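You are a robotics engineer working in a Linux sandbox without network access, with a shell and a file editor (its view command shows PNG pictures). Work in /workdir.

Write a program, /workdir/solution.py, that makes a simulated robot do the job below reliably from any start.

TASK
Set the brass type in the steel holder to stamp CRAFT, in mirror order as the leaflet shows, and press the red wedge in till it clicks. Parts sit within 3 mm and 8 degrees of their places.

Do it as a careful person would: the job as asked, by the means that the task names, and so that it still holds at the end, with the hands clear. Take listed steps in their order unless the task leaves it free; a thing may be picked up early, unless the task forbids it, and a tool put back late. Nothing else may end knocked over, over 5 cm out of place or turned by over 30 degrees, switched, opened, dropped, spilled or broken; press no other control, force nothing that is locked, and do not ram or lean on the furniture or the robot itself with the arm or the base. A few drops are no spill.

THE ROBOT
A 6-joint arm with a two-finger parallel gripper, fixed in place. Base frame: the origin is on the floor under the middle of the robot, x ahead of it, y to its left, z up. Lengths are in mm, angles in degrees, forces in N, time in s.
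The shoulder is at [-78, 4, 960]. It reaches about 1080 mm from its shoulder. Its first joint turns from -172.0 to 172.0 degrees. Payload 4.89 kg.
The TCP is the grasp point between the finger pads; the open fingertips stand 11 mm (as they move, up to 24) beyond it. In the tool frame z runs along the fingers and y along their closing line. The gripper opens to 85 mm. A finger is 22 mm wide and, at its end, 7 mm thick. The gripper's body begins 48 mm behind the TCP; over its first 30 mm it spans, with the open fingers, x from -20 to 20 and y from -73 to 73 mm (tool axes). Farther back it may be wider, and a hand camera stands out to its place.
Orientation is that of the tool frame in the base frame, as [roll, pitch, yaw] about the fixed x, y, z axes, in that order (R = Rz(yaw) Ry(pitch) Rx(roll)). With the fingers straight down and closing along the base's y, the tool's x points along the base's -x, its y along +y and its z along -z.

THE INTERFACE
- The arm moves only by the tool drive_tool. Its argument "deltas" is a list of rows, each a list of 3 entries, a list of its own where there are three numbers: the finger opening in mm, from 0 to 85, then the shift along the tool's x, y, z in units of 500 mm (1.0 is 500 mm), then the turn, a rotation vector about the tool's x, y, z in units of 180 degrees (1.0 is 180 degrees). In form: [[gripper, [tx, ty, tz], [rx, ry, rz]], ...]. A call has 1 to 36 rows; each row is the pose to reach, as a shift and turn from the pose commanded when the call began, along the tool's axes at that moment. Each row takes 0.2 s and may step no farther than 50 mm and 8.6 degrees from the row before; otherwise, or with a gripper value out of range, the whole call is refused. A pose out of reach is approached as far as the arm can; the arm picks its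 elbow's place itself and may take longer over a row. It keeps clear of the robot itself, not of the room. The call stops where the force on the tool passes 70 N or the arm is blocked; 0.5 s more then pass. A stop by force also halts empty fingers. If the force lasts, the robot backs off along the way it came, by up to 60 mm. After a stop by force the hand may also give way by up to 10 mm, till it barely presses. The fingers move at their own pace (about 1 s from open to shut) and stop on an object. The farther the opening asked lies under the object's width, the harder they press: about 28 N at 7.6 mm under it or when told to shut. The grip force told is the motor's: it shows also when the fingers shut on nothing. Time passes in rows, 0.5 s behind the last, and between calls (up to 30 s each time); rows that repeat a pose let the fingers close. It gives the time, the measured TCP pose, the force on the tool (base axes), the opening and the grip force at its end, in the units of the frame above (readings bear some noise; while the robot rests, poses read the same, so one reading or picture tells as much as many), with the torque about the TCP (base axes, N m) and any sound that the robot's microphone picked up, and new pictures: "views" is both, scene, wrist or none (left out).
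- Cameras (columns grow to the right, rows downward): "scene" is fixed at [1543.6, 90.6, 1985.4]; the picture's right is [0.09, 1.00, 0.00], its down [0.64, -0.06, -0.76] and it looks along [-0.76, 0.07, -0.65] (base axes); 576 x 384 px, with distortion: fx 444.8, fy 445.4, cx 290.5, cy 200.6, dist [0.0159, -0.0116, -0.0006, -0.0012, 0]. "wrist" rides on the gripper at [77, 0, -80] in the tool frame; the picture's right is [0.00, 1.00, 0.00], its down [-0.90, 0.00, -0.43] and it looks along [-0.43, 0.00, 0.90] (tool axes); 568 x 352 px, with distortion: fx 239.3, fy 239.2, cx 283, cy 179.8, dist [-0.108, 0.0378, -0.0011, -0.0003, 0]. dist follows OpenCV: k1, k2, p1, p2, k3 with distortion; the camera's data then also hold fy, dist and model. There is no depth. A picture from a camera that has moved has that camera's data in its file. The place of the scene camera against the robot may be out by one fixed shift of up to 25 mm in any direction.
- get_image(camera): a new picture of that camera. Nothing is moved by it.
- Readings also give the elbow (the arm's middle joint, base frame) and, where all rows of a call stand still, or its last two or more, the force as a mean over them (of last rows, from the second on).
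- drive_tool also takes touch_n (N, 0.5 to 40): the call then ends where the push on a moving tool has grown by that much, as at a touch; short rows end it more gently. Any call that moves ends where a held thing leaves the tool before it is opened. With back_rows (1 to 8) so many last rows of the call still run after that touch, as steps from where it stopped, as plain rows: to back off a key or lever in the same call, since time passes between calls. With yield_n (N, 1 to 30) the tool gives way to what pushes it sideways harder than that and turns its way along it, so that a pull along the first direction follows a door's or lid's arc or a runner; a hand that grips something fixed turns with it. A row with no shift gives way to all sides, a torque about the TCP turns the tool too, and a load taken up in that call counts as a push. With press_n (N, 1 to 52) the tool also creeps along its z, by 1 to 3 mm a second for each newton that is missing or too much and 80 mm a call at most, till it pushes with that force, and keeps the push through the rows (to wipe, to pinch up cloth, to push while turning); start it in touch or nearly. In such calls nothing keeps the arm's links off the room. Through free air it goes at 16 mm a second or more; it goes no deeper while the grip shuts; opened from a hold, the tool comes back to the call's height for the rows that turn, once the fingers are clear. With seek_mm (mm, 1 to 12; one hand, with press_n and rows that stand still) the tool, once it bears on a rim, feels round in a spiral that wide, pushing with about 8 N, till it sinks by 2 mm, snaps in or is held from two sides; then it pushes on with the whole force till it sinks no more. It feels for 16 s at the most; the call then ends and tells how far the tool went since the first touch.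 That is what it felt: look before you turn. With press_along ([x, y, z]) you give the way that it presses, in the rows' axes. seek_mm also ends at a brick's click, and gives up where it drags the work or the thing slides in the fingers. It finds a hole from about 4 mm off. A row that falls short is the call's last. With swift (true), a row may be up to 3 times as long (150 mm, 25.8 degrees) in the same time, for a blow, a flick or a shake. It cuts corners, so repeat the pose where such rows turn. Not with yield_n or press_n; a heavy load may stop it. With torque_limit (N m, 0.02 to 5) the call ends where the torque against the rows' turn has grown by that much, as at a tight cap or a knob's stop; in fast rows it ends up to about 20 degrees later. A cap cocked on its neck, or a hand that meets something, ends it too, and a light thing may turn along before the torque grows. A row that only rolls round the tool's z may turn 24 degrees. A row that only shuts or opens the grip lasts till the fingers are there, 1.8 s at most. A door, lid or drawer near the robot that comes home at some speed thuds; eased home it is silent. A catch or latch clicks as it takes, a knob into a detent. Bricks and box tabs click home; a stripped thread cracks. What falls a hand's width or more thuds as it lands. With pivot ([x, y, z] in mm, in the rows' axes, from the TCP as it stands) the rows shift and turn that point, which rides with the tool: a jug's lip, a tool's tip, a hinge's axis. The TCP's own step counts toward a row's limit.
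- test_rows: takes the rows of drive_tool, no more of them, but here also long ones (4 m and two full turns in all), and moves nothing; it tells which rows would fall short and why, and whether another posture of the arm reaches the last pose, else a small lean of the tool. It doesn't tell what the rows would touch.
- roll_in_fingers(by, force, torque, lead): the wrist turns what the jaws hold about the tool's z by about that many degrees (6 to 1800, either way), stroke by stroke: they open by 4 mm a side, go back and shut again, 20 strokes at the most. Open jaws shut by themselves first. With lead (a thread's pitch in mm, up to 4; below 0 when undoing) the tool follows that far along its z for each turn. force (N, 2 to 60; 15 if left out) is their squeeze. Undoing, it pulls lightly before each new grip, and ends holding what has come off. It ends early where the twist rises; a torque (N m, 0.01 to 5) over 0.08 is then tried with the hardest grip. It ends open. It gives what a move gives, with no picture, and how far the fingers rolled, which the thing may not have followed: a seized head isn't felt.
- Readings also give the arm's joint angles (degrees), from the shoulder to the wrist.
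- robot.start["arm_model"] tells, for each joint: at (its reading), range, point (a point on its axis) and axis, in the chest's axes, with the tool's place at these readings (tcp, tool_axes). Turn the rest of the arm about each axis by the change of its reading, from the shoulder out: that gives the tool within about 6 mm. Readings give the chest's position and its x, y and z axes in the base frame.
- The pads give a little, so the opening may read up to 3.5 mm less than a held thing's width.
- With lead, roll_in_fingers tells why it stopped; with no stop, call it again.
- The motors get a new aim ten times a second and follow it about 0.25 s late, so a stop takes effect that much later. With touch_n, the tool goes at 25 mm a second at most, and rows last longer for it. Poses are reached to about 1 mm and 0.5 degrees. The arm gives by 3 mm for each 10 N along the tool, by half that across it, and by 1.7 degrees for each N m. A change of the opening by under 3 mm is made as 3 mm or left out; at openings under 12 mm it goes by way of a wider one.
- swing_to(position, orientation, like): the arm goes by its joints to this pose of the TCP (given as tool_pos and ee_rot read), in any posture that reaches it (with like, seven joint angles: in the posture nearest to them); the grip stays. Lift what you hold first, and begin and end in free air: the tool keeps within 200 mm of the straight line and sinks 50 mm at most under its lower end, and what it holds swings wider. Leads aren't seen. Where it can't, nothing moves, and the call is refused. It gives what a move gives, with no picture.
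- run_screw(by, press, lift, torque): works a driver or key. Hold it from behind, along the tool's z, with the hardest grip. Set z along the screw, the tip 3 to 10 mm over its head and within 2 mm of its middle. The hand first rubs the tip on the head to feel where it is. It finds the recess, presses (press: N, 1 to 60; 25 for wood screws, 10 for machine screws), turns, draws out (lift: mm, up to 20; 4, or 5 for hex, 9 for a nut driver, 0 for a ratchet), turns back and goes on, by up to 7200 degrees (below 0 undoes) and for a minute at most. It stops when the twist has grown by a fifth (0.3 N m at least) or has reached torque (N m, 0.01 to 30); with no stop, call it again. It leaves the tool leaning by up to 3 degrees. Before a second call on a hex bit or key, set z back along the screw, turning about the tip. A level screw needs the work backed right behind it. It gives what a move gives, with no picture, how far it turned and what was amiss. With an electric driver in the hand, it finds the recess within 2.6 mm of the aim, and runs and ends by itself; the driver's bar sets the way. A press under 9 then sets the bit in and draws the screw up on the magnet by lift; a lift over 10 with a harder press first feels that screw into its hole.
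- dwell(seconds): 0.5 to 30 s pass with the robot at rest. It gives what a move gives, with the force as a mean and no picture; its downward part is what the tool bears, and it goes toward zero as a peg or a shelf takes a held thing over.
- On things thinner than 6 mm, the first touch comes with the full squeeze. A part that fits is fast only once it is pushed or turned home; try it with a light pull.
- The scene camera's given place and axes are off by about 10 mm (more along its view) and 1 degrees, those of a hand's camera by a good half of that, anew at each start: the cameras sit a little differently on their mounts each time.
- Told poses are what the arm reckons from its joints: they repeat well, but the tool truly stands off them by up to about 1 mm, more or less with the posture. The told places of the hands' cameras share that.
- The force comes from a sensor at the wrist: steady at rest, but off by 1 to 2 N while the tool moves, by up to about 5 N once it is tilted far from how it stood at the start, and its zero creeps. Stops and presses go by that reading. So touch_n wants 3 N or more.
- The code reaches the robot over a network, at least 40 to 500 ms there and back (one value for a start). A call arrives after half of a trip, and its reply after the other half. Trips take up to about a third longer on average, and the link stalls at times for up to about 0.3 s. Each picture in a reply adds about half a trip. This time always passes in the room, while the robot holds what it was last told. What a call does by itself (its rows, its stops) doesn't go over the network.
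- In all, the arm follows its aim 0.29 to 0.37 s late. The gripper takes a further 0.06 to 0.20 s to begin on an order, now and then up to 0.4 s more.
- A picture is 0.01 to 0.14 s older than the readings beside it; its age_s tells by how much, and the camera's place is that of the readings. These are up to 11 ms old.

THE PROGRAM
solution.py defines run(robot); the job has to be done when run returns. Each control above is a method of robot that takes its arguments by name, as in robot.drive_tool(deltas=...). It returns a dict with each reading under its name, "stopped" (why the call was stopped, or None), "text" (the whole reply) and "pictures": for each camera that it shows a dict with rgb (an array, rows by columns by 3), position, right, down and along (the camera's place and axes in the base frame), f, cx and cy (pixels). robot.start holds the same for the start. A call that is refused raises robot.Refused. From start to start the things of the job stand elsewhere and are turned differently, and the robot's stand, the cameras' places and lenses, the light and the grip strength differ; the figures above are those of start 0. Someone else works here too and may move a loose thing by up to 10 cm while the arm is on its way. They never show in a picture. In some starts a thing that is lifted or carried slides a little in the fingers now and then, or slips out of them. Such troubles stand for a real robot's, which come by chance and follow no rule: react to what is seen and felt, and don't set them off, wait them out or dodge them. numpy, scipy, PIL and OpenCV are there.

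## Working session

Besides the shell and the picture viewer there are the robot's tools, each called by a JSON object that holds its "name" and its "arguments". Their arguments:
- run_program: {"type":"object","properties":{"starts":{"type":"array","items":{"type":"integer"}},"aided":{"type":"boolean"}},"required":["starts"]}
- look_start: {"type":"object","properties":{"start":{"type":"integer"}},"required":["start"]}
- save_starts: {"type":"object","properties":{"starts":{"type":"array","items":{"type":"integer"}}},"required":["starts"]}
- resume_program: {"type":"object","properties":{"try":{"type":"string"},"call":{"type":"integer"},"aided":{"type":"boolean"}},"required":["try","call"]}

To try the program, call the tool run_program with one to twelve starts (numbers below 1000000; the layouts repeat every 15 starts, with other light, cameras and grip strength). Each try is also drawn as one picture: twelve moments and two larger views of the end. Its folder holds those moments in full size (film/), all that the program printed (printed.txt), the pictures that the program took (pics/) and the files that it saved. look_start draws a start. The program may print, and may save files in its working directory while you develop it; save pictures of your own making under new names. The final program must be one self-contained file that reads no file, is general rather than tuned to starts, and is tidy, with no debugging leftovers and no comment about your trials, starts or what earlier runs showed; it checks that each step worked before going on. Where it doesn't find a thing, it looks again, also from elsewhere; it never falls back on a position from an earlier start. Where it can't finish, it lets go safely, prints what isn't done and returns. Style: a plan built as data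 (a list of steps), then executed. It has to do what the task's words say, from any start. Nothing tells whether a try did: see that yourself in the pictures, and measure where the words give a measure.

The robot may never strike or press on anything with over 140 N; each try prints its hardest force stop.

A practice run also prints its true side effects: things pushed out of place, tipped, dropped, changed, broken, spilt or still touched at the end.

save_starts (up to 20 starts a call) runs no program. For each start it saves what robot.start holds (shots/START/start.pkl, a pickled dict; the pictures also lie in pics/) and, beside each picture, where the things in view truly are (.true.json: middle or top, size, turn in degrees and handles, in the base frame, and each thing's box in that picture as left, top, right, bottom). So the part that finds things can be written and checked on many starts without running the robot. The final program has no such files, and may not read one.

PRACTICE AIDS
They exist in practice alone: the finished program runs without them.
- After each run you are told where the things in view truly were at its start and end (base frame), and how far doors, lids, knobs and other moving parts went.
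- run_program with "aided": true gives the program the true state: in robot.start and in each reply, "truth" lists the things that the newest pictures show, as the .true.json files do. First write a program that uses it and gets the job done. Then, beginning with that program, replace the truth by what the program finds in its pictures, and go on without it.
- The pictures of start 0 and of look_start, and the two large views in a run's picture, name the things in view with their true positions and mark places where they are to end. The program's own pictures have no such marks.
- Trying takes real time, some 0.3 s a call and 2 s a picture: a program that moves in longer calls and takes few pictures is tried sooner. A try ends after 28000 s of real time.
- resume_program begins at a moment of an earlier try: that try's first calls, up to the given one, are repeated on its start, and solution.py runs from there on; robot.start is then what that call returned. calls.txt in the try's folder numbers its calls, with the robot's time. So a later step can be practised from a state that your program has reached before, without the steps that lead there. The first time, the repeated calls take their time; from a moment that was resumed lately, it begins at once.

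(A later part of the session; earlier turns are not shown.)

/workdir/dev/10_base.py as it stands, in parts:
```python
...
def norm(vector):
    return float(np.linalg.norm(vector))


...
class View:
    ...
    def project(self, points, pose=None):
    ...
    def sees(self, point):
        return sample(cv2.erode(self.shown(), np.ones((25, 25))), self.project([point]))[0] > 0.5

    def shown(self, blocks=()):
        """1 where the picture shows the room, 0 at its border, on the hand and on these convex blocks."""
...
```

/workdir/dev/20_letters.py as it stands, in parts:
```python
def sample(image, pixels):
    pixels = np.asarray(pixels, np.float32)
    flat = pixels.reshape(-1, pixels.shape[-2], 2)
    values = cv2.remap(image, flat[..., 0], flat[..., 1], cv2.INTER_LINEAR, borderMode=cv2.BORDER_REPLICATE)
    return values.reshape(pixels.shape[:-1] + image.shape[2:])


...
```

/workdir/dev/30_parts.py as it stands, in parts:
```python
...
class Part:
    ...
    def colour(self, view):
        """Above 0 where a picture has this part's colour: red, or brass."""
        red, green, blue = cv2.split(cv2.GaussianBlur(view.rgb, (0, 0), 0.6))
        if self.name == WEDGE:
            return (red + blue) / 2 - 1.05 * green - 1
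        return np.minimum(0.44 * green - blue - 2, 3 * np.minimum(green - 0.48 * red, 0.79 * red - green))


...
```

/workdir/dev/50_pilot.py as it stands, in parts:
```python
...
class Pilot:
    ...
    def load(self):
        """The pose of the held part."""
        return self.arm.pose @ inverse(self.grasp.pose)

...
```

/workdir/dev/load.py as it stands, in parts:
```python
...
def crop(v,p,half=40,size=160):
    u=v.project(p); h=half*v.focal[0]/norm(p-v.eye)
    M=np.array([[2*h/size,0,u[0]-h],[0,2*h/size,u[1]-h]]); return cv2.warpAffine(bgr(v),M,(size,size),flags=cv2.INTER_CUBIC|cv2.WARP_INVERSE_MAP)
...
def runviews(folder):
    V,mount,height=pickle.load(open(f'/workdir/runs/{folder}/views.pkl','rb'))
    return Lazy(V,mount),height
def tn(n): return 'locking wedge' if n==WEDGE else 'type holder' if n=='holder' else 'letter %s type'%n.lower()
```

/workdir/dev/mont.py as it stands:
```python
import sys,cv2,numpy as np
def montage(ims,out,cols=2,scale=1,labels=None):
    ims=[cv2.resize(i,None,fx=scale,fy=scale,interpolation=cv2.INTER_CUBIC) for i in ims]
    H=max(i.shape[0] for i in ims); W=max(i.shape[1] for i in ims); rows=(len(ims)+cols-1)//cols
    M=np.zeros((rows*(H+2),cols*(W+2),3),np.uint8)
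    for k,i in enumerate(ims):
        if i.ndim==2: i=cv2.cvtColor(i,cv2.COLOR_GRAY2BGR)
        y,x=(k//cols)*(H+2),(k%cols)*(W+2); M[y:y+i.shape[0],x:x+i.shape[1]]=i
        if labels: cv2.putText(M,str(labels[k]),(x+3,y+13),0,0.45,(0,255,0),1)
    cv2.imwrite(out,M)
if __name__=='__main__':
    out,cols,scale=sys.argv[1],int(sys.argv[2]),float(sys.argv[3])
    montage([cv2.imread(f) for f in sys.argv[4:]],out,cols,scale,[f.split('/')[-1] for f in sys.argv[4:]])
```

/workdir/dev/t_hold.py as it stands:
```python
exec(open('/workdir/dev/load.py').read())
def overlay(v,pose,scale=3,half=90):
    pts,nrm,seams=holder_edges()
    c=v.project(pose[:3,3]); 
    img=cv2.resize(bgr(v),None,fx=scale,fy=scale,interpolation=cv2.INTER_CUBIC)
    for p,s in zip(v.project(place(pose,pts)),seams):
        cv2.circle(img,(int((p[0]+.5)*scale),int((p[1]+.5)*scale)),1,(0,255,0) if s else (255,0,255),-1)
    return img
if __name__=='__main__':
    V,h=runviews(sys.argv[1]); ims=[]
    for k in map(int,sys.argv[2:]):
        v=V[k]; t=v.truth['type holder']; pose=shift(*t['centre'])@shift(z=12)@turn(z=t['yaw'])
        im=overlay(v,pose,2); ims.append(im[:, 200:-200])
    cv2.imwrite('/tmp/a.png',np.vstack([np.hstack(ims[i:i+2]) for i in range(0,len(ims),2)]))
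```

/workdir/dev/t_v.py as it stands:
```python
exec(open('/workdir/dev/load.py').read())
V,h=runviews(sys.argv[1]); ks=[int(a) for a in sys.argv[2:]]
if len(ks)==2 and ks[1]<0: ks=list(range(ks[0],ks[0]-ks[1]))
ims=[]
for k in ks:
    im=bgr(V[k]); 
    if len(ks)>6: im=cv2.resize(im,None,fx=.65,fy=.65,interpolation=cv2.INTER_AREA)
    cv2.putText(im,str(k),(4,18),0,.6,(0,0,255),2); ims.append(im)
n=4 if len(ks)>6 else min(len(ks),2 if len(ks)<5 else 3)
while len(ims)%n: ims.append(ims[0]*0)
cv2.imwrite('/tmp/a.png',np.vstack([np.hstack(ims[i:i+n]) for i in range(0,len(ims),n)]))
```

```bash
cd /workdir; f(){ cut -c1-190 runs/$1/dev.log | grep -v " look \|DRIFT" | awk "/$2/{c++} c>=$3" | head -$4; }; f 018_start34 INJECT 1 8; echo ...;  f 018_start34 "INJECT" 2 75 | grep -v "feel"
```

```text
 422.5 INJECT ['board', 'C', 10, 10, 75, 20]
 431.1 set_letter C RAISED Trouble('injected drop')
 431.1 recover  ...
 432.8   put_by  ...
 444.8     fit_holder -> ([[367.8 845.1 763.2] yaw 101.6 tilt 0.0], 0.78) TRUE [367.0, 845.0, 752.0] yaw 102.0 tilt 0
 444.8   locate_holder -> None 
 444.8 set_letter C ...
 460.8         read_glyph -> [[196.9 790.4 765. ] yaw 48.3 tilt 0.6] 
...
 748.1 INJECT ['holder', 'F', -40, 1, 45]
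 765.9       refit F v95  q 0.960 (array([-0.2, -0.3,  0. ]), array([0. , 0. , 0.3])) [[371.9 636.5 750.7] yaw -153.5 tilt 0.0] TRUE [371.0, 636.0, 752.0] yaw -153.0 tilt 0
 769.6       refit F v96  q 0.926 (array([0.2, 0. , 0. ]), array([0., 0., 0.])) [[371.7 636.4 750.7] yaw -153.5 tilt 0.0] TRUE [371.0, 636.0, 752.0] yaw -153.0 tilt 0
 773.3     pick F G([[-6.   0.  23.6] yaw 0.0 tilt 180.0] w22 c2.1 dn0) -> True gap 22.0
 773.3   fetch -> None 
 773.3   lower -18.05 ...
 777.2     fit_holder -> ([[368.6 845.1 763.2] yaw 97.6 tilt 0.0], 0.23) TRUE [392.0, 855.0, 752.0] yaw 126.0 tilt 0
 786.1       fit_holder -> ([[372.7 843.4 763.2] yaw 100.1 tilt 0.0], 0.15) TRUE [392.0, 855.0, 752.0] yaw 126.0 tilt 0
 812.4       fit_holder -> ([[393.5 855.3 763.2] yaw 125.4 tilt 0.0], 0.75) TRUE [392.0, 855.0, 752.0] yaw 126.0 tilt 0
 812.4     locate_holder -> None 
 819.7     fit_holder -> ([[393.5 855.3 763.2] yaw 125.3 tilt 0.0], 0.97) TRUE [392.0, 855.0, 752.0] yaw 126.0 tilt 0
 819.7     refit F v104 hand q 0.919 (array([-0.2, -0.5, -1.2]), array([-0. , -1.9,  0. ])) [[404.4 841.8 805.1] yaw 125.6 tilt 1.8] TRUE [403.0, 842.0, 807.0] yaw 126.0 tilt 0
 819.7     refit F v104 hand q 0.919 (array([ 0.2, -0.5,  0. ]), array([ 0., -0., -0.])) [[404.2 842.1 806.3] yaw 125.6 tilt 0.1] TRUE [403.0, 842.0, 807.0] yaw 126.0 tilt 0
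 833.9     fit_holder -> ([[393.6 855.4 763.2] yaw 125.3 tilt 0.0], 0.97) TRUE [392.0, 855.0, 752.0] yaw 126.0 tilt 0
 833.9     refit F v105 hand q 0.915 (array([ 0.3,  0. , -0.5]), array([ 0. , -2.9, -0. ])) [[403.8 842.1 805.6] yaw 125.1 tilt 2.9] TRUE [403.0, 841.0, 807.0] yaw 125.0 tilt 0
 833.9     refit F v105 hand q 0.915 (array([ 0., -0.,  0.]), array([ 0., -0., -0.])) [[404.  841.9 806.1] yaw 125.1 tilt 0.1] TRUE [403.0, 841.0, 807.0] yaw 125.0 tilt 0
 861.8   check_row v106 ...
 861.8     fit_holder -> ([[393.5 855.3 763.2] yaw 125.3 tilt 0.0], 0.87) TRUE [392.0, 855.0, 752.0] yaw 126.0 tilt 0
 861.8     refit C v106  q 0.966 (array([0.2, 0.2, 0. ]), array([ 0.,  0., -1.])) [[368.6 890.1 764.7] yaw 124.2 tilt 0.0] TRUE [367.0, 890.0, 766.0] yaw 126.0 tilt 0
 861.8     refit R v106  q 0.949 (array([0.4, 0.3, 0. ]), array([ 0. ,  0. , -0.8])) [[378.9 875.3 764.7] yaw 124.5 tilt 0.0] TRUE [378.0, 875.0, 766.0] yaw 125.0 tilt 0
 861.8     refit A v106  q 0.953 (array([0.2, 0.2, 0. ]), array([ 0.,  0., -0.])) [[390.5 859.2 764.7] yaw 125.3 tilt 0.0] TRUE [389.0, 859.0, 766.0] yaw 125.0 tilt 0
 861.8     refit F v106  q 0.931 (array([ 0.1, -0.3,  0. ]), array([0., 0., 0.])) [[400.6 845.7 764.7] yaw 125.3 tilt 0.0] TRUE [400.0, 845.0, 766.0] yaw 125.0 tilt 0
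 861.8 set_letter T ...
 868.3       refit T v107  q 0.935 (array([0.2, 0.8, 0. ]), array([ 0.,  0., -1.])) [[276.1 804.5 750.7] yaw 96.0 tilt 0.0] TRUE [275.0, 804.0, 752.0] yaw 97.0 tilt 0
 872.3       refit T v108  q 0.860 (array([-0.1, -0.1,  0. ]), array([ 0. ,  0. , -0.1])) [[276.2 804.4 750.7] yaw 95.9 tilt 0.0] TRUE [275.0, 804.0, 752.0] yaw 97.0 tilt 0
 876.2     pick T G([[-9.8 -0.  25.6] yaw 180.0 tilt 166.0] w22 c3.0 dn-14) -> True gap 22.0
 876.2   fetch -> None 
 876.2   lower -32.70 ...
 878.3     fit_holder -> ([[393.7 855.4 763.2] yaw 125.3 tilt 0.0], 0.65) TRUE [392.0, 855.0, 752.0] yaw 126.0 tilt 0
 878.3     refit T v109 hand q 0.866 (array([-1.1,  0.9,  1.1]), array([-0.,  3.,  0.])) [[413.3 826.4 807.7] yaw 125.1 tilt 3.1] TRUE [412.0, 827.0, 808.0] yaw 125.0 tilt 0
 878.3     refit T v109 hand q 0.858 (array([0.8, 1.1, 0. ]), array([ 0., -0.,  0.])) [[412.1 827.9 806.6] yaw 125.1 tilt 0.2] TRUE [412.0, 827.0, 808.0] yaw 125.0 tilt 0
 892.5     fit_holder -> ([[393.7 855.4 763.2] yaw 125.3 tilt 0.0], 0.64) TRUE [392.0, 855.0, 752.0] yaw 126.0 tilt 0
 892.5     refit T v110 hand q 0.878 (array([-1.7, -0.1,  1. ]), array([-0. ,  2.2,  0. ])) [[415.  826.8 807.4] yaw 125.1 tilt 2.2] TRUE [413.0, 827.0, 808.0] yaw 125.0 tilt 0
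 892.5     refit T v110 hand q 0.873 (array([ 0.1, -0. ,  0. ]), array([ 0., -0.,  0.])) [[413.9 828.1 806.4] yaw 125.1 tilt 0.2] TRUE [413.0, 827.0, 808.0] yaw 125.0 tilt 0
 921.2   check_row v111 ...
 921.2     fit_holder -> ([[393.8 855.5 763.2] yaw 125.1 tilt 0.0], 0.83) TRUE [392.0, 855.0, 752.0] yaw 126.0 tilt 0
 921.2     refit C v111  q 0.894 (array([0.4, 0.4, 0. ]), array([ 0. ,  0. , -0.1])) [[368.7 890.5 764.7] yaw 125.0 tilt 0.0] TRUE [367.0, 890.0, 766.0] yaw 126.0 tilt 0
 921.2     refit R v111  q 0.934 (array([0.7, 0.4, 0. ]), array([0. , 0. , 0.2])) [[379.  875.7 764.7] yaw 125.4 tilt 0.0] TRUE [378.0, 875.0, 766.0] yaw 126.0 tilt 0
 921.2     refit A v111  q 0.922 (array([0.5, 0.3, 0. ]), array([ 0.,  0., -0.])) [[390.6 859.6 764.7] yaw 125.1 tilt 0.0] TRUE [389.0, 859.0, 766.0] yaw 125.0 tilt 0
 921.2     refit F v111  q 0.959 (array([-0. , -0.3,  0. ]), array([ 0. ,  0. , -2.7])) [[401.  845.8 764.7] yaw 122.5 tilt 0.0] TRUE [400.0, 845.0, 766.0] yaw 125.0 tilt 0
 921.2     refit T v111  q 0.959 (array([0.4, 0.1, 0. ]), array([ 0. ,  0. , -0.1])) [[408.9 833.9 764.7] yaw 125.0 tilt 0.0] TRUE [408.0, 833.0, 766.0] yaw 125.0 tilt 0
 921.2 put_wedge  ...
 936.4         guess_pose -> (([[400.5 712.1 753.9] yaw 150.2 tilt 0.6], 0.02), ([[400.5 712.1 757. ] yaw 149.9 tilt 179.1], 0.02), ([[400.5 712.1 756.9] yaw 150.0 tilt 179.1], 0.02), ([[400
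 956.3         guess_pose -> (([[400.4 712.  754. ] yaw 151.3 tilt 0.4], 0.02), ([[400.5 712.  756.1] yaw 151.5 tilt 179.6], 0.03), ([[400.5 712.  756. ] yaw 151.5 tilt 179.6], 0.03), ([[400
 956.3       examine wedge [400.9 711.1 754.1] -> True [[400.4 712.  754.2] yaw 151.3 tilt 0.0]TRUE [399.0, 712.0, 755.0] yaw 150.0 tilt 0
 956.3     locate wedge -> None 
 967.4       refit wedge v119  q 0.016 (array([-0.1, -0.1,  0. ]), array([ 0. ,  0. , -1.6])) [[400.6 712.1 754.2] yaw 149.7 tilt 0.0] TRUE [399.0, 712.0, 755.0] yaw 150.0 tilt 0
 971.1       refit wedge v120  q 0.009 (array([ 0.1, -0.1,  0. ]), array([0. , 0. , 0.8])) [[400.6 712.2 754.2] yaw 150.5 tilt 0.0] TRUE [399.0, 712.0, 755.0] yaw 150.0 tilt 0
 974.8     pick wedge G([[-4.5 -0.  24.6] yaw 180.0 tilt 180.0] w21 c0.9 dn0) -> True gap 21.2
 974.8   fetch -> None 
 974.8   gauge  ...
 976.7     fit_holder -> ([[392.9 854.9 763.2] yaw 126.3 tilt 0.0], 0.39) TRUE [392.0, 855.0, 752.0] yaw 126.0 tilt 0
 990.7       fit_holder -> ([[393.4 855.3 763.2] yaw 125.3 tilt 0.0], 0.88) TRUE [392.0, 855.0, 752.0] yaw 126.0 tilt 0
 990.7     locate_holder -> None 
 992.9     fit_holder -> ([[393.1 855.1 763.2] yaw 126.3 tilt 0.0], 0.38) TRUE [392.0, 855.0, 752.0] yaw 126.0 tilt 0
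1006.9       fit_holder -> ([[393.5 855.2 763.2] yaw 125.3 tilt 0.0], 0.90) TRUE [392.0, 855.0, 752.0] yaw 126.0 tilt 0
1006.9     locate_holder -> None 
1009.1     fit_holder -> ([[393.2 855.  763.2] yaw 126.2 tilt 0.0], 0.36) TRUE [392.0, 855.0, 752.0] yaw 126.0 tilt 0
1023.2       fit_holder -> ([[393.4 855.2 763.2] yaw 125.3 tilt 0.0], 0.88) TRUE [392.0, 855.0, 752.0] yaw 126.0 tilt 0
1023.2     locate_holder -> None 
1023.2   gauge  RAISED Trouble('the holder does not stay put')
```

```bash
cd /workdir; python dev/t_hold.py 018_start34 121 109; f(){ cut -c1-190 runs/$1/dev.log | grep -v " look \|DRIFT" | awk "/$2/{c++} c>=$3" | head -$4; }; f 018_start41 INJECT 1 30
```

```text
 599.7 INJECT ['drop', 'C', -30, 0, 45, 35]
 608.7 set_letter C RAISED Trouble('injected drop')
 608.7 recover  ...
 610.0   put_by  ...
 618.7     fit_holder -> ([[419.2 825.  764.1] yaw -10.4 tilt 0.0], 0.91) TRUE [419.0, 825.0, 752.0] yaw -10.0 tilt 0
 618.7   locate_holder -> None 
 618.7 set_letter C ...
 620.0       examine C [408.8 786.3 754.6] -> False [[408.8 786.3 754.6] yaw -10.6 tilt 34.9]TRUE [429.0, 719.0, 751.0] yaw 68.0 tilt 90
 630.8       leads C (v101, v102) [408.8 786.3 754.6] -> () 
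 658.8       leads C (v103, v104, v105, v106..) [408.8 786.3 754.6] -> ([426.4 716.3 750.1]) 
 674.8       examine C [426.4 716.3 750.1] -> False [[408.8 786.3 754.6] yaw -10.6 tilt 34.9]TRUE [429.0, 719.0, 751.0] yaw 68.0 tilt 90
 674.8     locate C RAISED Trouble('C is not to be seen')
 674.8   fetch RAISED Trouble('C is not to be seen')
 674.8 set_letter C RAISED Trouble('C is not to be seen')
 674.8 recover  ...
 676.4   put_by  ...
 690.0     fit_holder -> ([[418.9 824.8 764.1] yaw -10.3 tilt 0.0], 0.90) TRUE [419.0, 825.0, 752.0] yaw -10.0 tilt 0
 690.0   locate_holder -> None 
 690.0 set_letter C ...
 691.6       examine C [408.8 786.3 754.6] -> False [[408.8 786.3 754.6] yaw -10.6 tilt 34.9]TRUE [429.0, 719.0, 751.0] yaw 68.0 tilt 90
 702.4       leads C (v115, v116) [408.8 786.3 754.6] -> () 
 730.7       leads C (v117, v118, v119, v120..) [408.8 786.3 754.6] -> ([426.3 715.9 750.1]) 
 746.8       examine C [426.3 715.9 750.1] -> False [[408.8 786.3 754.6] yaw -10.6 tilt 34.9]TRUE [429.0, 719.0, 751.0] yaw 68.0 tilt 90
 746.8     locate C RAISED Trouble('C is not to be seen')
 746.8   fetch RAISED Trouble('C is not to be seen')
 746.8 set_letter C RAISED Trouble('C is not to be seen')
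 746.8 recover  ...
 748.3   put_by  ...
 761.0     fit_holder -> ([[419.  824.8 764.1] yaw -10.3 tilt 0.0], 0.91) TRUE [419.0, 825.0, 752.0] yaw -10.0 tilt 0
 761.0   locate_holder -> None 
```

View /tmp/a.png

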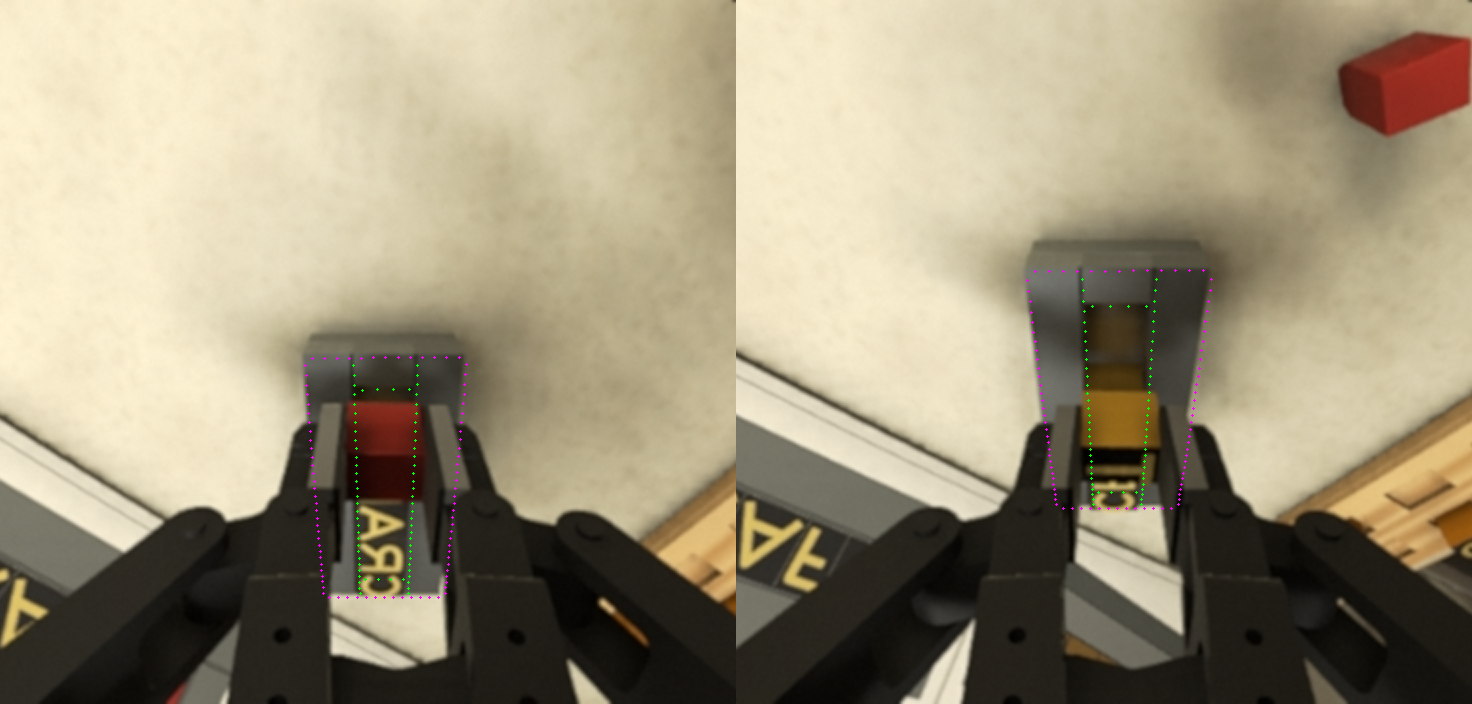

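```bash
cd /workdir; awk '$1>658 && $1<675' runs/018_start41/dev.log | grep -v DRIFT | cut -c1-260; python dev/t_v.py 018_start41 109 110 111 112 113 101
```

```text
 658.8       look [219.1 705.6 740.1] 178.87 10 260 8 60 -> v110 
 658.8       leads C (v103, v104, v105, v106..) [408.8 786.3 754.6] -> ([426.4 716.3 750.1]) 
 674.8         look [426.4 716.3 750.1] -> v111 
 674.8       examine C [426.4 716.3 750.1] -> False [[408.8 786.3 754.6] yaw -10.6 tilt 34.9]TRUE [429.0, 719.0, 751.0] yaw 68.0 tilt 90
 674.8     locate C RAISED Trouble('C is not to be seen')
 674.8   fetch RAISED Trouble('C is not to be seen')
 674.8 set_letter C RAISED Trouble('C is not to be seen')
 674.8 recover  ...
```

View /tmp/a.png

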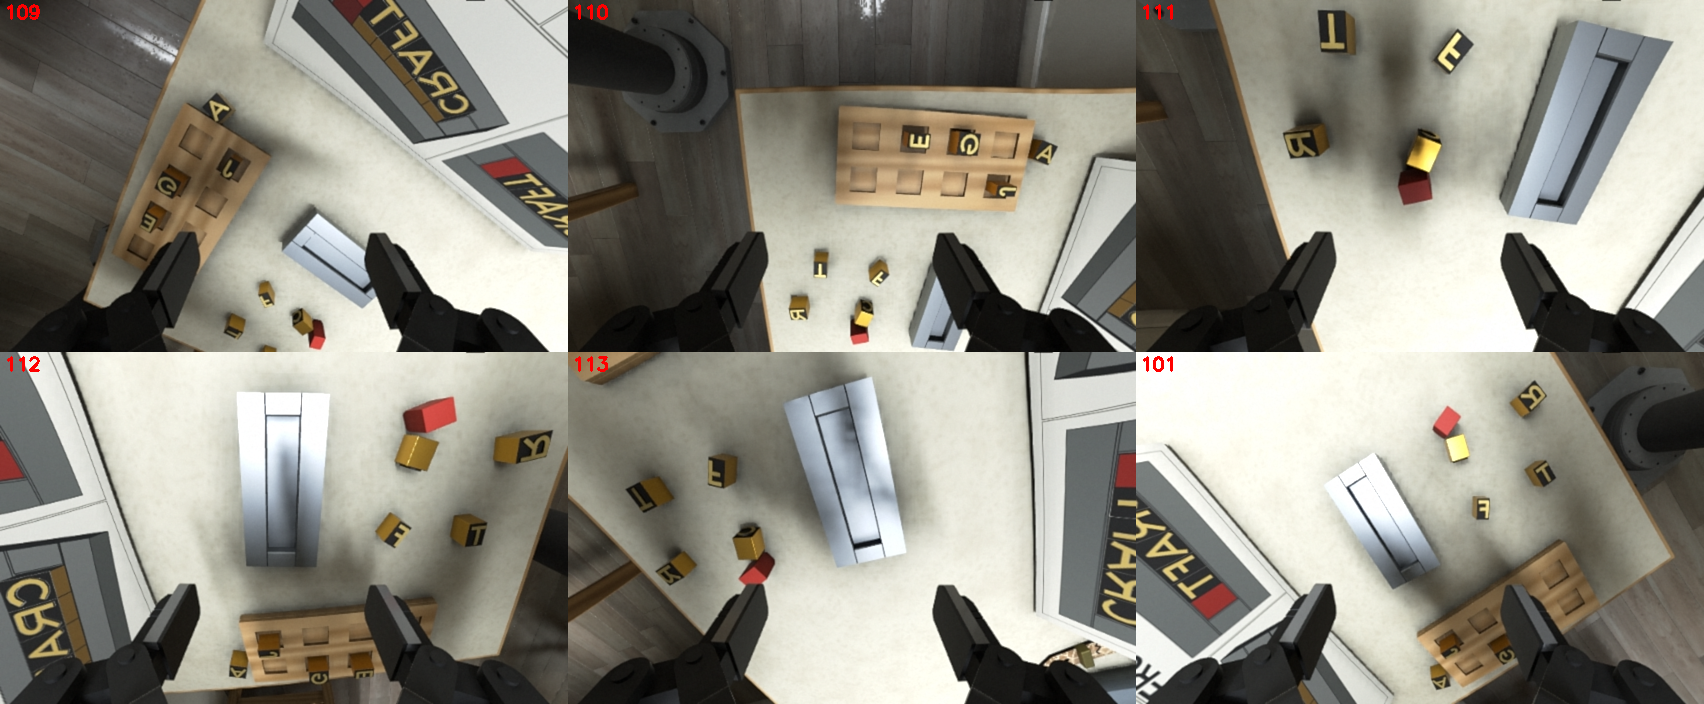

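```bash
cd /workdir; cat > dev/t_lying.py <<'E'
exec(open('/workdir/dev/load.py').read())
import os
rows=[];ims=[];labs=[]
for f in sys.argv[1:]:
    if not os.path.exists(f'/workdir/runs/{f}/views.pkl'): continue
    V,h=runviews(f); got=[]
    for k in range(len(V)):
        d=V.V[k]
        if d is None: continue
        for n,t in d['truth'].items():
            if n.startswith('letter') and t['tilt']>60 and t['centre'][2]<775:
                got.append((k,n[7].upper(),np.array(t['centre'])))
    ok=[]
    for k,n,c in got:
        v=V[k]; u=v.project(c)
        if 20<u[0]<548 and 20<u[1]<330 and v.sees(c) and norm(c-v.eye)<330: ok.append((k,n,c))
    print(f,len(ok))
    for k,n,c in ok[::max(1,len(ok)//20)][:20]:
        v=V[k]; ims.append(crop(v,c,30,110)); labs.append('%s/%d%s'%(f[-2:],k,n))
        px=sample(v.rgb,v.project([c+[0,0,9]]))[0]; rows.append(px)
montage(ims,'/tmp/a.png',14,1,labs)
print(np.int32(sorted(rows,key=lambda p:p[0])).tolist())
E
python dev/t_lying.py 018_start41 018_start31 018_start33 018_start36 018_start39 017_start10
```

```text
018_start41 117
018_start31 193
018_start33 200
018_start36 0
018_start39 0
017_start10 49
[[32, 19, 1], [51, 33, 7], [57, 37, 8], [59, 38, 7], [59, 42, 10], [63, 43, 9], [64, 43, 14], [66, 45, 9], [67, 46, 10], [68, 47, 10], [69, 48, 11], [71, 50, 14], [72, 50, 11], [72, 50, 13], [81, 56, 14], [84, 59, 15], [84, 58, 13], [86, 59, 13], [91, 60, 15], [96, 67, 21], [97, 69, 20], [105, 70, 21], [107, 76, 21], [109, 77, 21], [110, 79, 25], [120, 84, 27], [121, 83, 25], [122, 88, 27], [123, 87, 30], [124, 84, 27], [127, 97, 35], [128, 93, 26], [129, 88, 37], [129, 98, 36], [131, 101, 36], [135, 96, 31], [136, 105, 37], [136, 97, 33], [137, 106, 39], [138, 106, 39], [138, 106, 38], [140, 107, 39], [141, 108, 39], [145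, 111, 40], [145, 105, 33], [151, 107, 36], [154, 114, 37], [162, 115, 40], [164, 117, 40], [166, 116, 40], [172, 125, 38], [176, 128, 39], [176, 126, 43], [181, 128, 45], [189, 135, 46], [191, 147, 49], [193, 152, 46], [194, 144, 46], [195, 148, 46], [196, 148, 45], [196, 156, 53], [197, 155, 51], [203, 158, 53], [206, 164, 54], [217, 168, 54], [220, 173, 57], [221, 186, 73], [228, 186, 65], [229, 193, 75], [231, 195, 75], [233, 196, 76], [233, 196, 76], [237, 200, 79], [240, 201, 79], [240, 202, 78], [248, 246, 238], [248, 206, 78], [251, 209, 83], [254, 224, 89], [255, 255, 231]]
```

View /tmp/a.png

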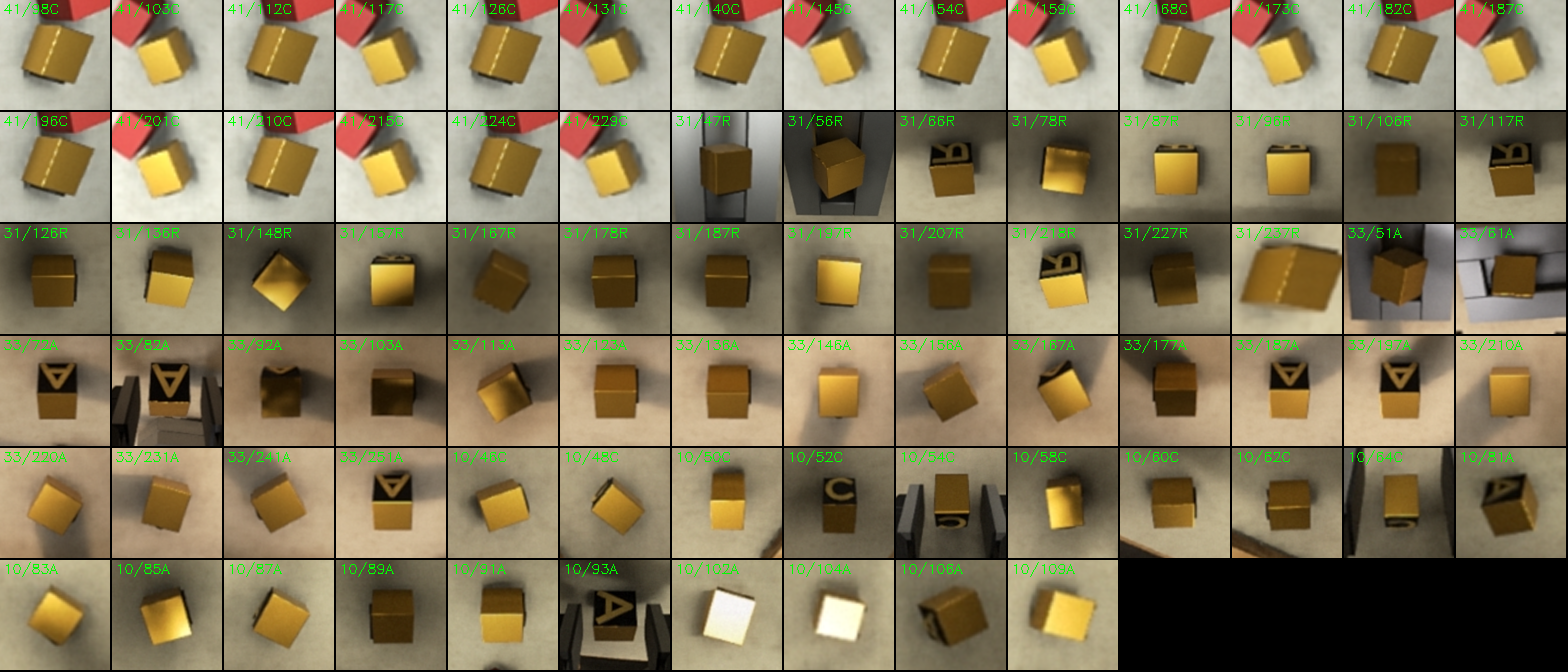

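```bash
cd /workdir; f(){ cut -c1-210 runs/$1/dev.log | grep -v " look \|DRIFT\|guess_pose\|locate " | awk "/$2/{c++} c>=$3" | head -$4; }; f 018_start33 INJECT 1 62
```

```text
 379.7 INJECT ['drop', 'A', -15, 8, 50, 25]
 386.8 set_letter A RAISED Trouble('injected drop')
 386.8 recover  ...
 387.9   put_by  ...
 401.5     fit_holder -> ([[346.8 738.  763.6] yaw 127.8 tilt 0.0], 0.86) TRUE [348.0, 737.0, 752.0] yaw 128.0 tilt 0
 401.5   locate_holder -> None 
 408.2   fit_holder -> ([[346.9 738.  763.6] yaw 127.8 tilt 0.0], 0.81) TRUE [348.0, 737.0, 752.0] yaw 128.0 tilt 0
 408.2   refit C v53  q 0.987 (array([ 0.2, -0.3,  0. ]), array([ 0. ,  0. , -0.7])) [[320.8 772.1 765.1] yaw 127.1 tilt 0.0] TRUE [321.0, 771.0, 766.0] yaw 128.0 tilt 0
 408.2   refit R v53  q 0.983 (array([ 0.4, -0. ,  0. ]), array([ 0. ,  0. , -0.6])) [[331.7 757.7 765.1] yaw 127.2 tilt 0.0] TRUE [333.0, 757.0, 766.0] yaw 128.0 tilt 0
 408.2 set_letter A ...
 437.8       examine A [350.  719.9 754.3] -> True [[366.  709.4 765.4] yaw 31.7 tilt 86.7]TRUE [368.0, 709.0, 769.0] yaw 29.0 tilt 90
 437.8     transfer -> (31.24, G([[10.7 26.6  0. ] yaw 166.0 tilt 90.0] w23 c2.7 dn14)) 
 446.6       refit A v61  q 0.044 (array([-1.1,  0.3,  0.5]), array([0. , 0.1, 0. ])) [[365.2 708.4 765.4] yaw 31.8 tilt 86.7] TRUE [368.0, 709.0, 769.0] yaw 29.0 tilt 90
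 450.3       refit A v62  q 0.041 (array([ 0.5, -0.2,  0.1]), array([-1.2, -3.7, -0.2])) [[365.7 708.5 765.4] yaw 27.9 tilt 86.7] TRUE [368.0, 709.0, 769.0] yaw 29.0 tilt 90
 451.9       refit A v63  q 0.025 (array([-0. , -0. ,  0.5]), array([0. , 0.1, 0. ])) [[365.9 708.1 765.4] yaw 28.0 tilt 86.7] TRUE [368.0, 709.0, 769.0] yaw 29.0 tilt 90
 456.5     pick A G([[10.7 26.6  0. ] yaw 166.0 tilt 90.0] w23 c2.7 dn14) -> True gap 23.7
 467.0       feel [ -0.  -0. -18.] -> True [326.1 606.7 777.7] F [-0.4, 0.0, 1.6] slot [-81.4 100.9 -13.4]
 471.3     set_aside -> None 
 500.5       examine A [317.  611.8 751.2] -> True [[319.3 610.1 750.6] yaw -32.4 tilt 90.0]TRUE [321.0, 610.0, 751.0] yaw -32.0 tilt 90
 500.5     transfer -> (14.22, G([[ 0.  21.  12.3] yaw -90.0 tilt 120.0] w20 c3.3 dn60)) 
 508.4       refit A v72  q 0.166 (array([0.3, 0. , 0.1]), array([ 0., -1., -0.])) [[319.5 609.9 750.6] yaw -33.4 tilt 90.0] TRUE [321.0, 610.0, 751.0] yaw -32.0 tilt 90
 512.0       refit A v73  q 0.362 None None TRUE [321.0, 610.0, 751.0] yaw -32.0 tilt 90
 512.0     pick A G([[ 0.  21.  12.3] yaw -90.0 tilt 120.0] w20 c3.3 dn60) -> False gap 32.5
 542.0       examine A [319.5 609.9 750.6] -> True [[319.9 609.9 750.6] yaw -30.3 tilt 90.0]TRUE [321.0, 610.0, 751.0] yaw -32.0 tilt 90
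 542.0     transfer -> (19.22, G([[ 0.  21.  12.3] yaw -90.0 tilt 120.0] w20 c3.3 dn60)) 
 549.6       refit A v81  q 0.182 (array([-0.2,  0. ,  0.2]), array([0. , 0.8, 0. ])) [[319.7 609.8 750.6] yaw -29.4 tilt 90.0] TRUE [321.0, 610.0, 751.0] yaw -32.0 tilt 90
 553.1       refit A v82  q 0.374 None None TRUE [321.0, 610.0, 751.0] yaw -32.0 tilt 90
 553.1     pick A G([[ 0.  21.  12.3] yaw -90.0 tilt 120.0] w20 c3.3 dn60) -> False gap 32.5
 593.0       examine A [319.7 609.8 750.6] -> True [[319.3 610.3 750.6] yaw -32.6 tilt 90.0]TRUE [321.0, 610.0, 751.0] yaw -32.0 tilt 90
 593.0     transfer -> (24.22, G([[ 0.  21.  12.3] yaw -90.0 tilt 120.0] w20 c3.3 dn60)) 
 598.8       refit A v90  q 0.164 (array([0.4, 0. , 0.2]), array([ 0. , -1.1, -0. ])) [[319.5 610.  750.6] yaw -33.7 tilt 90.0] TRUE [321.0, 610.0, 751.0] yaw -32.0 tilt 90
 602.3       refit A v91  q 0.388 None None TRUE [321.0, 610.0, 751.0] yaw -32.0 tilt 90
 602.3     pick A G([[ 0.  21.  12.3] yaw -90.0 tilt 120.0] w20 c3.3 dn60) -> False gap 32.5
 632.3       examine A [319.5 610.  750.6] -> True [[320.1 609.8 750.6] yaw -29.9 tilt 90.0]TRUE [321.0, 610.0, 751.0] yaw -32.0 tilt 90
 632.3     transfer -> (25.32, G([[ 0. 18. -0.] yaw 0.0 tilt 90.0] w23 c0.0 dn0)) 
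 638.4       refit A v99  q 0.033 (array([-0.5,  0. , -0.8]), array([ 0. , -3.5, -0. ])) [[320.  610.8 750.6] yaw -33.4 tilt 90.0] TRUE [321.0, 610.0, 751.0] yaw -32.0 tilt 90
 641.9       refit A v100  q 0.021 (array([0.5, 0. , 0.3]), array([0. , 1.1, 0. ])) [[320.3 610.3 750.6] yaw -32.3 tilt 90.0] TRUE [321.0, 610.0, 751.0] yaw -32.0 tilt 90
 643.1       refit A v101  q 0.018 (array([-0.3,  0. , -0.1]), array([-0. , -0.6, -0. ])) [[320.1 610.5 750.6] yaw -32.9 tilt 90.0] TRUE [321.0, 610.0, 751.0] yaw -32.0 tilt 90
 647.5     pick A G([[ 0. 18. -0.] yaw 0.0 tilt 90.0] w23 c0.0 dn0) -> True gap 23.1
 658.4       feel [ -0.  -0. -18.] -> True [316.  610.8 768.8] F [-0.2, 0.9, 1.9] slot [-82.2 102.1 -13.9]
 662.7     set_aside -> None 
 700.9       examine A [316.5 610.5 750.7] -> True [[314.4 611.  750.6] yaw -119.9 tilt 90.0]TRUE [316.0, 610.0, 751.0] yaw -120.0 tilt 90
 700.9     transfer -> (14.07, G([[-0.  16.3 20.5] yaw 90.0 tilt 150.0] w20 c3.3 dn-30)) 
 711.2       refit A v110  q 0.582 None None TRUE [316.0, 610.0, 751.0] yaw -120.0 tilt 90
 711.2     pick A G([[-0.  16.3 20.5] yaw 90.0 tilt 150.0] w20 c3.3 dn-30) -> False gap 32.0
 741.6       examine A [314.4 611.  750.6] -> True [[314.8 611.6 750.6] yaw -122.6 tilt 90.0]TRUE [316.0, 610.0, 751.0] yaw -120.0 tilt 90
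 741.6     transfer -> (14.22, G([[ 0.  21.  12.3] yaw -90.0 tilt 120.0] w20 c3.3 dn60)) 
 754.5       refit A v118  q 0.554 None None TRUE [316.0, 610.0, 751.0] yaw -120.0 tilt 90
 754.5     pick A G([[ 0.  21.  12.3] yaw -90.0 tilt 120.0] w20 c3.3 dn60) -> False gap 32.5
 790.3       examine A [314.8 611.6 750.6] -> True [[314.8 611.3 750.6] yaw -119.3 tilt 90.0]TRUE [316.0, 610.0, 751.0] yaw -120.0 tilt 90
 790.3     transfer -> (19.08, G([[-0.  16.3 20.5] yaw 90.0 tilt 150.0] w20 c3.3 dn-30)) 
 805.7       refit A v126  q 0.587 None None TRUE [316.0, 610.0, 751.0] yaw -120.0 tilt 90
 805.7     pick A G([[-0.  16.3 20.5] yaw 90.0 tilt 150.0] w20 c3.3 dn-30) -> False gap 32.8
 805.7   fetch RAISED Trouble("A can't be taken the right way round")
 805.7 set_letter A RAISED Trouble("A can't be taken the right way round")
 805.7 recover  ...
 807.6   put_by  ...
 822.6     fit_holder -> ([[346.9 738.  763.6] yaw 127.8 tilt 0.0], 0.90) TRUE [348.0, 737.0, 752.0] yaw 128.0 tilt 0
 822.6   locate_holder -> None 
 829.3   fit_holder -> ([[346.8 737.9 763.6] yaw 127.8 tilt 0.0], 0.84) TRUE [348.0, 737.0, 752.0] yaw 128.0 tilt 0
 829.3   refit C v129  q 0.987 (array([-0.1, -0.3,  0. ]), array([ 0. ,  0. , -0.4])) [[320.9 771.8 765.1] yaw 127.4 tilt 0.0] TRUE [321.0, 771.0, 766.0] yaw 128.0 tilt 0
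 829.3   refit R v129  q 0.983 (array([ 0.1, -0. ,  0. ]), array([ 0. ,  0. , -0.6])) [[331.8 757.3 765.1] yaw 127.2 tilt 0.0] TRUE [333.0, 757.0, 766.0] yaw 128.0 tilt 0
```

```bash
cd /workdir; cat > dev/t_out.py <<'E'
exec(open('/workdir/dev/load.py').read())
V,h=runviews(sys.argv[1]); n=sys.argv[2]; part=Part(n); ims=[];labs=[]
for k in map(int,sys.argv[3:]):
    v=V[k]; c=np.array(v.truth[tn(n)]['centre']); a=crop(v,c,35,200)
    w=V[k]; w.rgb=np.float32(np.repeat(np.clip(128+8*part.colour(v),0,255)[...,None],3,2)*v.shown()[...,None])
    ims+= [a,crop(w,c,35,200)]; labs+=[k,k]
montage(ims,'/tmp/a.png',8,1,labs)
E
python dev/t_out.py 018_start33 A 72 73 99 100 110 118 126 61;  f(){ cut -c1-210 runs/$1/dev.log | grep -v " look \|DRIFT\|guess_pose\|locate " | awk "/$2/{c++} c>=$3" | head -$4; }; f 018_start31 INJECT 1 200 | grep "refit R\|examine\|RAISED" | cut -c1-190 | head -50
```

```text
 360.6 set_letter R RAISED Trouble('injected drop')
 408.9       examine R [276.3 765.2 752.1] -> True [[251.9 762.3 764.7] yaw 107.6 tilt 86.8]TRUE [253.0, 762.0, 768.0] yaw -85.0 tilt 90
 417.6       refit R v57  q 0.019 (array([-0.1,  0.6,  0.5]), array([-1.8, -0.4,  0.1])) [[251.5 761.7 764.7] yaw 109.5 tilt 86.8] TRUE [253.0, 762.0, 768.0] yaw -85.0 tilt 90
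 421.3       refit R v58  q 0.045 (array([ 0. , -0.1, -0.2]), array([ 0.7,  0.2, -0. ])) [[251.7 761.7 764.7] yaw 108.8 tilt 86.8] TRUE [253.0, 762.0, 768.0] yaw -85.0 tilt 90
 422.6       refit R v59  q 0.037 (array([ 0. , -0.1,  0.2]), array([ 0.4,  0.1, -0. ])) [[251.5 761.9 764.7] yaw 108.3 tilt 86.8] TRUE [253.0, 762.0, 768.0] yaw -85.0 tilt 90
 476.0       examine R [216.4 860.8 750. ] -> False [[214.3 863.2 752.6] yaw 84.7 tilt 82.0]TRUE [214.0, 861.0, 749.0] yaw -89.0 tilt 90
 569.5       examine R [213.5 863.8 750.6] -> True [[212.8 861.5 751.6] yaw 0.0 tilt 90.0]TRUE [214.0, 861.0, 749.0] yaw -89.0 tilt 90
 580.0       refit R v85  q 0.090 (array([0.3, 0. , 4. ]), array([-0. ,  1.1,  0. ])) [[213.1 857.5 751.6] yaw 1.2 tilt 90.0] TRUE [214.0, 861.0, 749.0] yaw -89.0 tilt 90
 583.6       refit R v86  q 0.332 None None TRUE [214.0, 861.0, 749.0] yaw -89.0 tilt 90
 625.1       examine R [213.1 857.5 751.6] -> True [[213.1 861.4 751.6] yaw -0.5 tilt 90.0]TRUE [214.0, 861.0, 749.0] yaw -89.0 tilt 90
 630.4       refit R v94  q 0.084 (array([0.1, 0. , 3.9]), array([0., 1., 0.])) [[213.2 857.6 751.6] yaw 0.4 tilt 90.0] TRUE [214.0, 861.0, 749.0] yaw -89.0 tilt 90
 634.0       refit R v95  q 0.338 None None TRUE [214.0, 861.0, 749.0] yaw -89.0 tilt 90
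 664.7       examine R [213.2 857.6 751.6] -> False [[209.9 864.4 749.9] yaw 141.6 tilt 74.5]TRUE [214.0, 861.0, 749.0] yaw -89.0 tilt 90
 760.2       examine R [212.3 861.4 750.6] -> True [[213.2 861.5 750.1] yaw 90.1 tilt 90.0]TRUE [214.0, 861.0, 749.0] yaw -89.0 tilt 90
 768.1       refit R v120  q 0.886 None None TRUE [214.0, 861.0, 749.0] yaw -89.0 tilt 90
 805.6       examine R [213.2 861.5 750.1] -> True [[213.1 861.7 750.1] yaw -88.9 tilt 90.0]TRUE [214.0, 861.0, 749.0] yaw -89.0 tilt 90
 816.0       refit R v128  q 0.083 (array([0. , 0.3, 0.2]), array([ 0.2,  0. , -0. ])) [[213.4 861.5 750.1] yaw -89.1 tilt 90.0] TRUE [214.0, 861.0, 749.0] yaw -89.0 tilt 90
 819.6       refit R v129  q 0.049 (array([ 0. , -0.1, -0.1]), array([-0.5, -0. ,  0. ])) [[213.3 861.6 750.1] yaw -88.6 tilt 90.0] TRUE [214.0, 861.0, 749.0] yaw -89.0 tilt 90
 876.3       examine R [216.3 860.8 750.2] -> False [[213.3 861.6 756.7] yaw -34.2 tilt 80.5]TRUE [216.0, 860.0, 749.0] yaw -120.0 tilt 90
 965.5       examine R [215.6 862.6 750.6] -> True [[214.7 860.4 751.6] yaw -30.1 tilt 90.0]TRUE [216.0, 860.0, 749.0] yaw -120.0 tilt 90
 973.1       refit R v155  q 0.109 (array([0.4, 0. , 3. ]), array([0. , 0.4, 0. ])) [[213.5 857.7 751.6] yaw -29.7 tilt 90.0] TRUE [216.0, 860.0, 749.0] yaw -120.0 tilt 90
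 976.6       refit R v156  q 0.302 None None TRUE [216.0, 860.0, 749.0] yaw -120.0 tilt 90
1017.7       examine R [213.5 857.7 751.6] -> False [[215.2 863.2 752.1] yaw -34.0 tilt 81.2]TRUE [216.0, 860.0, 749.0] yaw -120.0 tilt 90
1112.2       examine R [212.5 859.3 750.6] -> True [[214.5 860.6 751.6] yaw -30.8 tilt 90.0]TRUE [216.0, 860.0, 749.0] yaw -120.0 tilt 90
1119.3       refit R v181  q 0.118 (array([0.4, 0. , 3. ]), array([0. , 0.3, 0. ])) [[213.3 857.8 751.6] yaw -30.5 tilt 90.0] TRUE [216.0, 860.0, 749.0] yaw -120.0 tilt 90
1122.9       refit R v182  q 0.284 None None TRUE [216.0, 860.0, 749.0] yaw -120.0 tilt 90
1161.5       examine R [213.3 857.8 751.6] -> True [[214.7 860.2 751.6] yaw -30.5 tilt 90.0]TRUE [216.0, 860.0, 749.0] yaw -120.0 tilt 90
1172.3       refit R v190  q 0.128 (array([-0.1,  0. , -0.7]), array([-0. ,  0.7,  0. ])) [[214.9 860.8 751.6] yaw -29.8 tilt 90.0] TRUE [216.0, 860.0, 749.0] yaw -120.0 tilt 90
1175.8       refit R v191  q 0.024 (array([2.2, 0. , 0. ]), array([0. , 0.3, 0. ])) [[216.8 859.7 751.6] yaw -29.5 tilt 90.0] TRUE [216.0, 860.0, 749.0] yaw -120.0 tilt 90
1177.1       refit R v192  q 0.041 (array([ 0.1,  0. , -0.1]), array([0. , 0.2, 0. ])) [[216.9 859.7 751.6] yaw -29.3 tilt 90.0] TRUE [216.0, 860.0, 749.0] yaw -120.0 tilt 90
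1196.5   fetch RAISED Trouble("R can't be taken the right way round")
1196.5 set_letter R RAISED Trouble("R can't be taken the right way round")
1246.9       examine R [215.6 861.4 751.7] -> False [[216.1 863.6 753.5] yaw 87.3 tilt 79.3]TRUE [215.0, 862.0, 749.0] yaw -180.0 tilt 90
1335.7       examine R [216.1 862.1 750.6] -> False [[217.2 862.9 747. ] yaw 79.4 tilt 59.5]TRUE [215.0, 862.0, 749.0] yaw -180.0 tilt 90
1335.7   fetch RAISED Trouble('R is not to be seen')
1335.7 set_letter R RAISED Trouble('R is not to be seen')
1389.2       examine R [217.2 862.9 747. ] -> False [[215.8 863.5 754.1] yaw 83.9 tilt 76.7]TRUE [215.0, 862.0, 749.0] yaw -180.0 tilt 90
1480.0       examine R [216.  862.2 750.6] -> False [[217.1 862.7 747.4] yaw 77.1 tilt 57.1]TRUE [215.0, 862.0, 749.0] yaw -180.0 tilt 90
1480.0   fetch RAISED Trouble('R is not to be seen')
1480.0 set_letter R RAISED Trouble('R is not to be seen')
1533.5       examine R [217.1 862.7 747.4] -> False [[215.5 863.6 754. ] yaw 85.7 tilt 78.4]TRUE [215.0, 862.0, 749.0] yaw -180.0 tilt 90
1622.9       examine R [216.4 862.2 750.6] -> False [[217.4 862.8 748. ] yaw 79.7 tilt 59.8]TRUE [215.0, 862.0, 749.0] yaw -180.0 tilt 90
1622.9   fetch RAISED Trouble('R is not to be seen')
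1622.9 set_letter R RAISED Trouble('R is not to be seen')
1674.2       examine R [217.4 862.8 748. ] -> False [[216.3 863.5 753.9] yaw 88.1 tilt 76.6]TRUE [215.0, 862.0, 749.0] yaw -180.0 tilt 90
1763.5       examine R [216.  861.7 750.6] -> False [[217.2 862.9 746.8] yaw 80.6 tilt 61.6]TRUE [215.0, 862.0, 749.0] yaw -180.0 tilt 90
1763.5   fetch RAISED Trouble('R is not to be seen')
1763.5 set_letter R RAISED Trouble('R is not to be seen')
1815.9       examine R [217.2 862.9 746.8] -> False [[215.7 863.5 754.4] yaw 84.4 tilt 76.3]TRUE [215.0, 862.0, 749.0] yaw -180.0 tilt 90
1904.5       examine R [215.9 861.9 750.6] -> False [[217.4 862.6 747.9] yaw 78.7 tilt 56.3]TRUE [215.0, 862.0, 749.0] yaw -180.0 tilt 90
```

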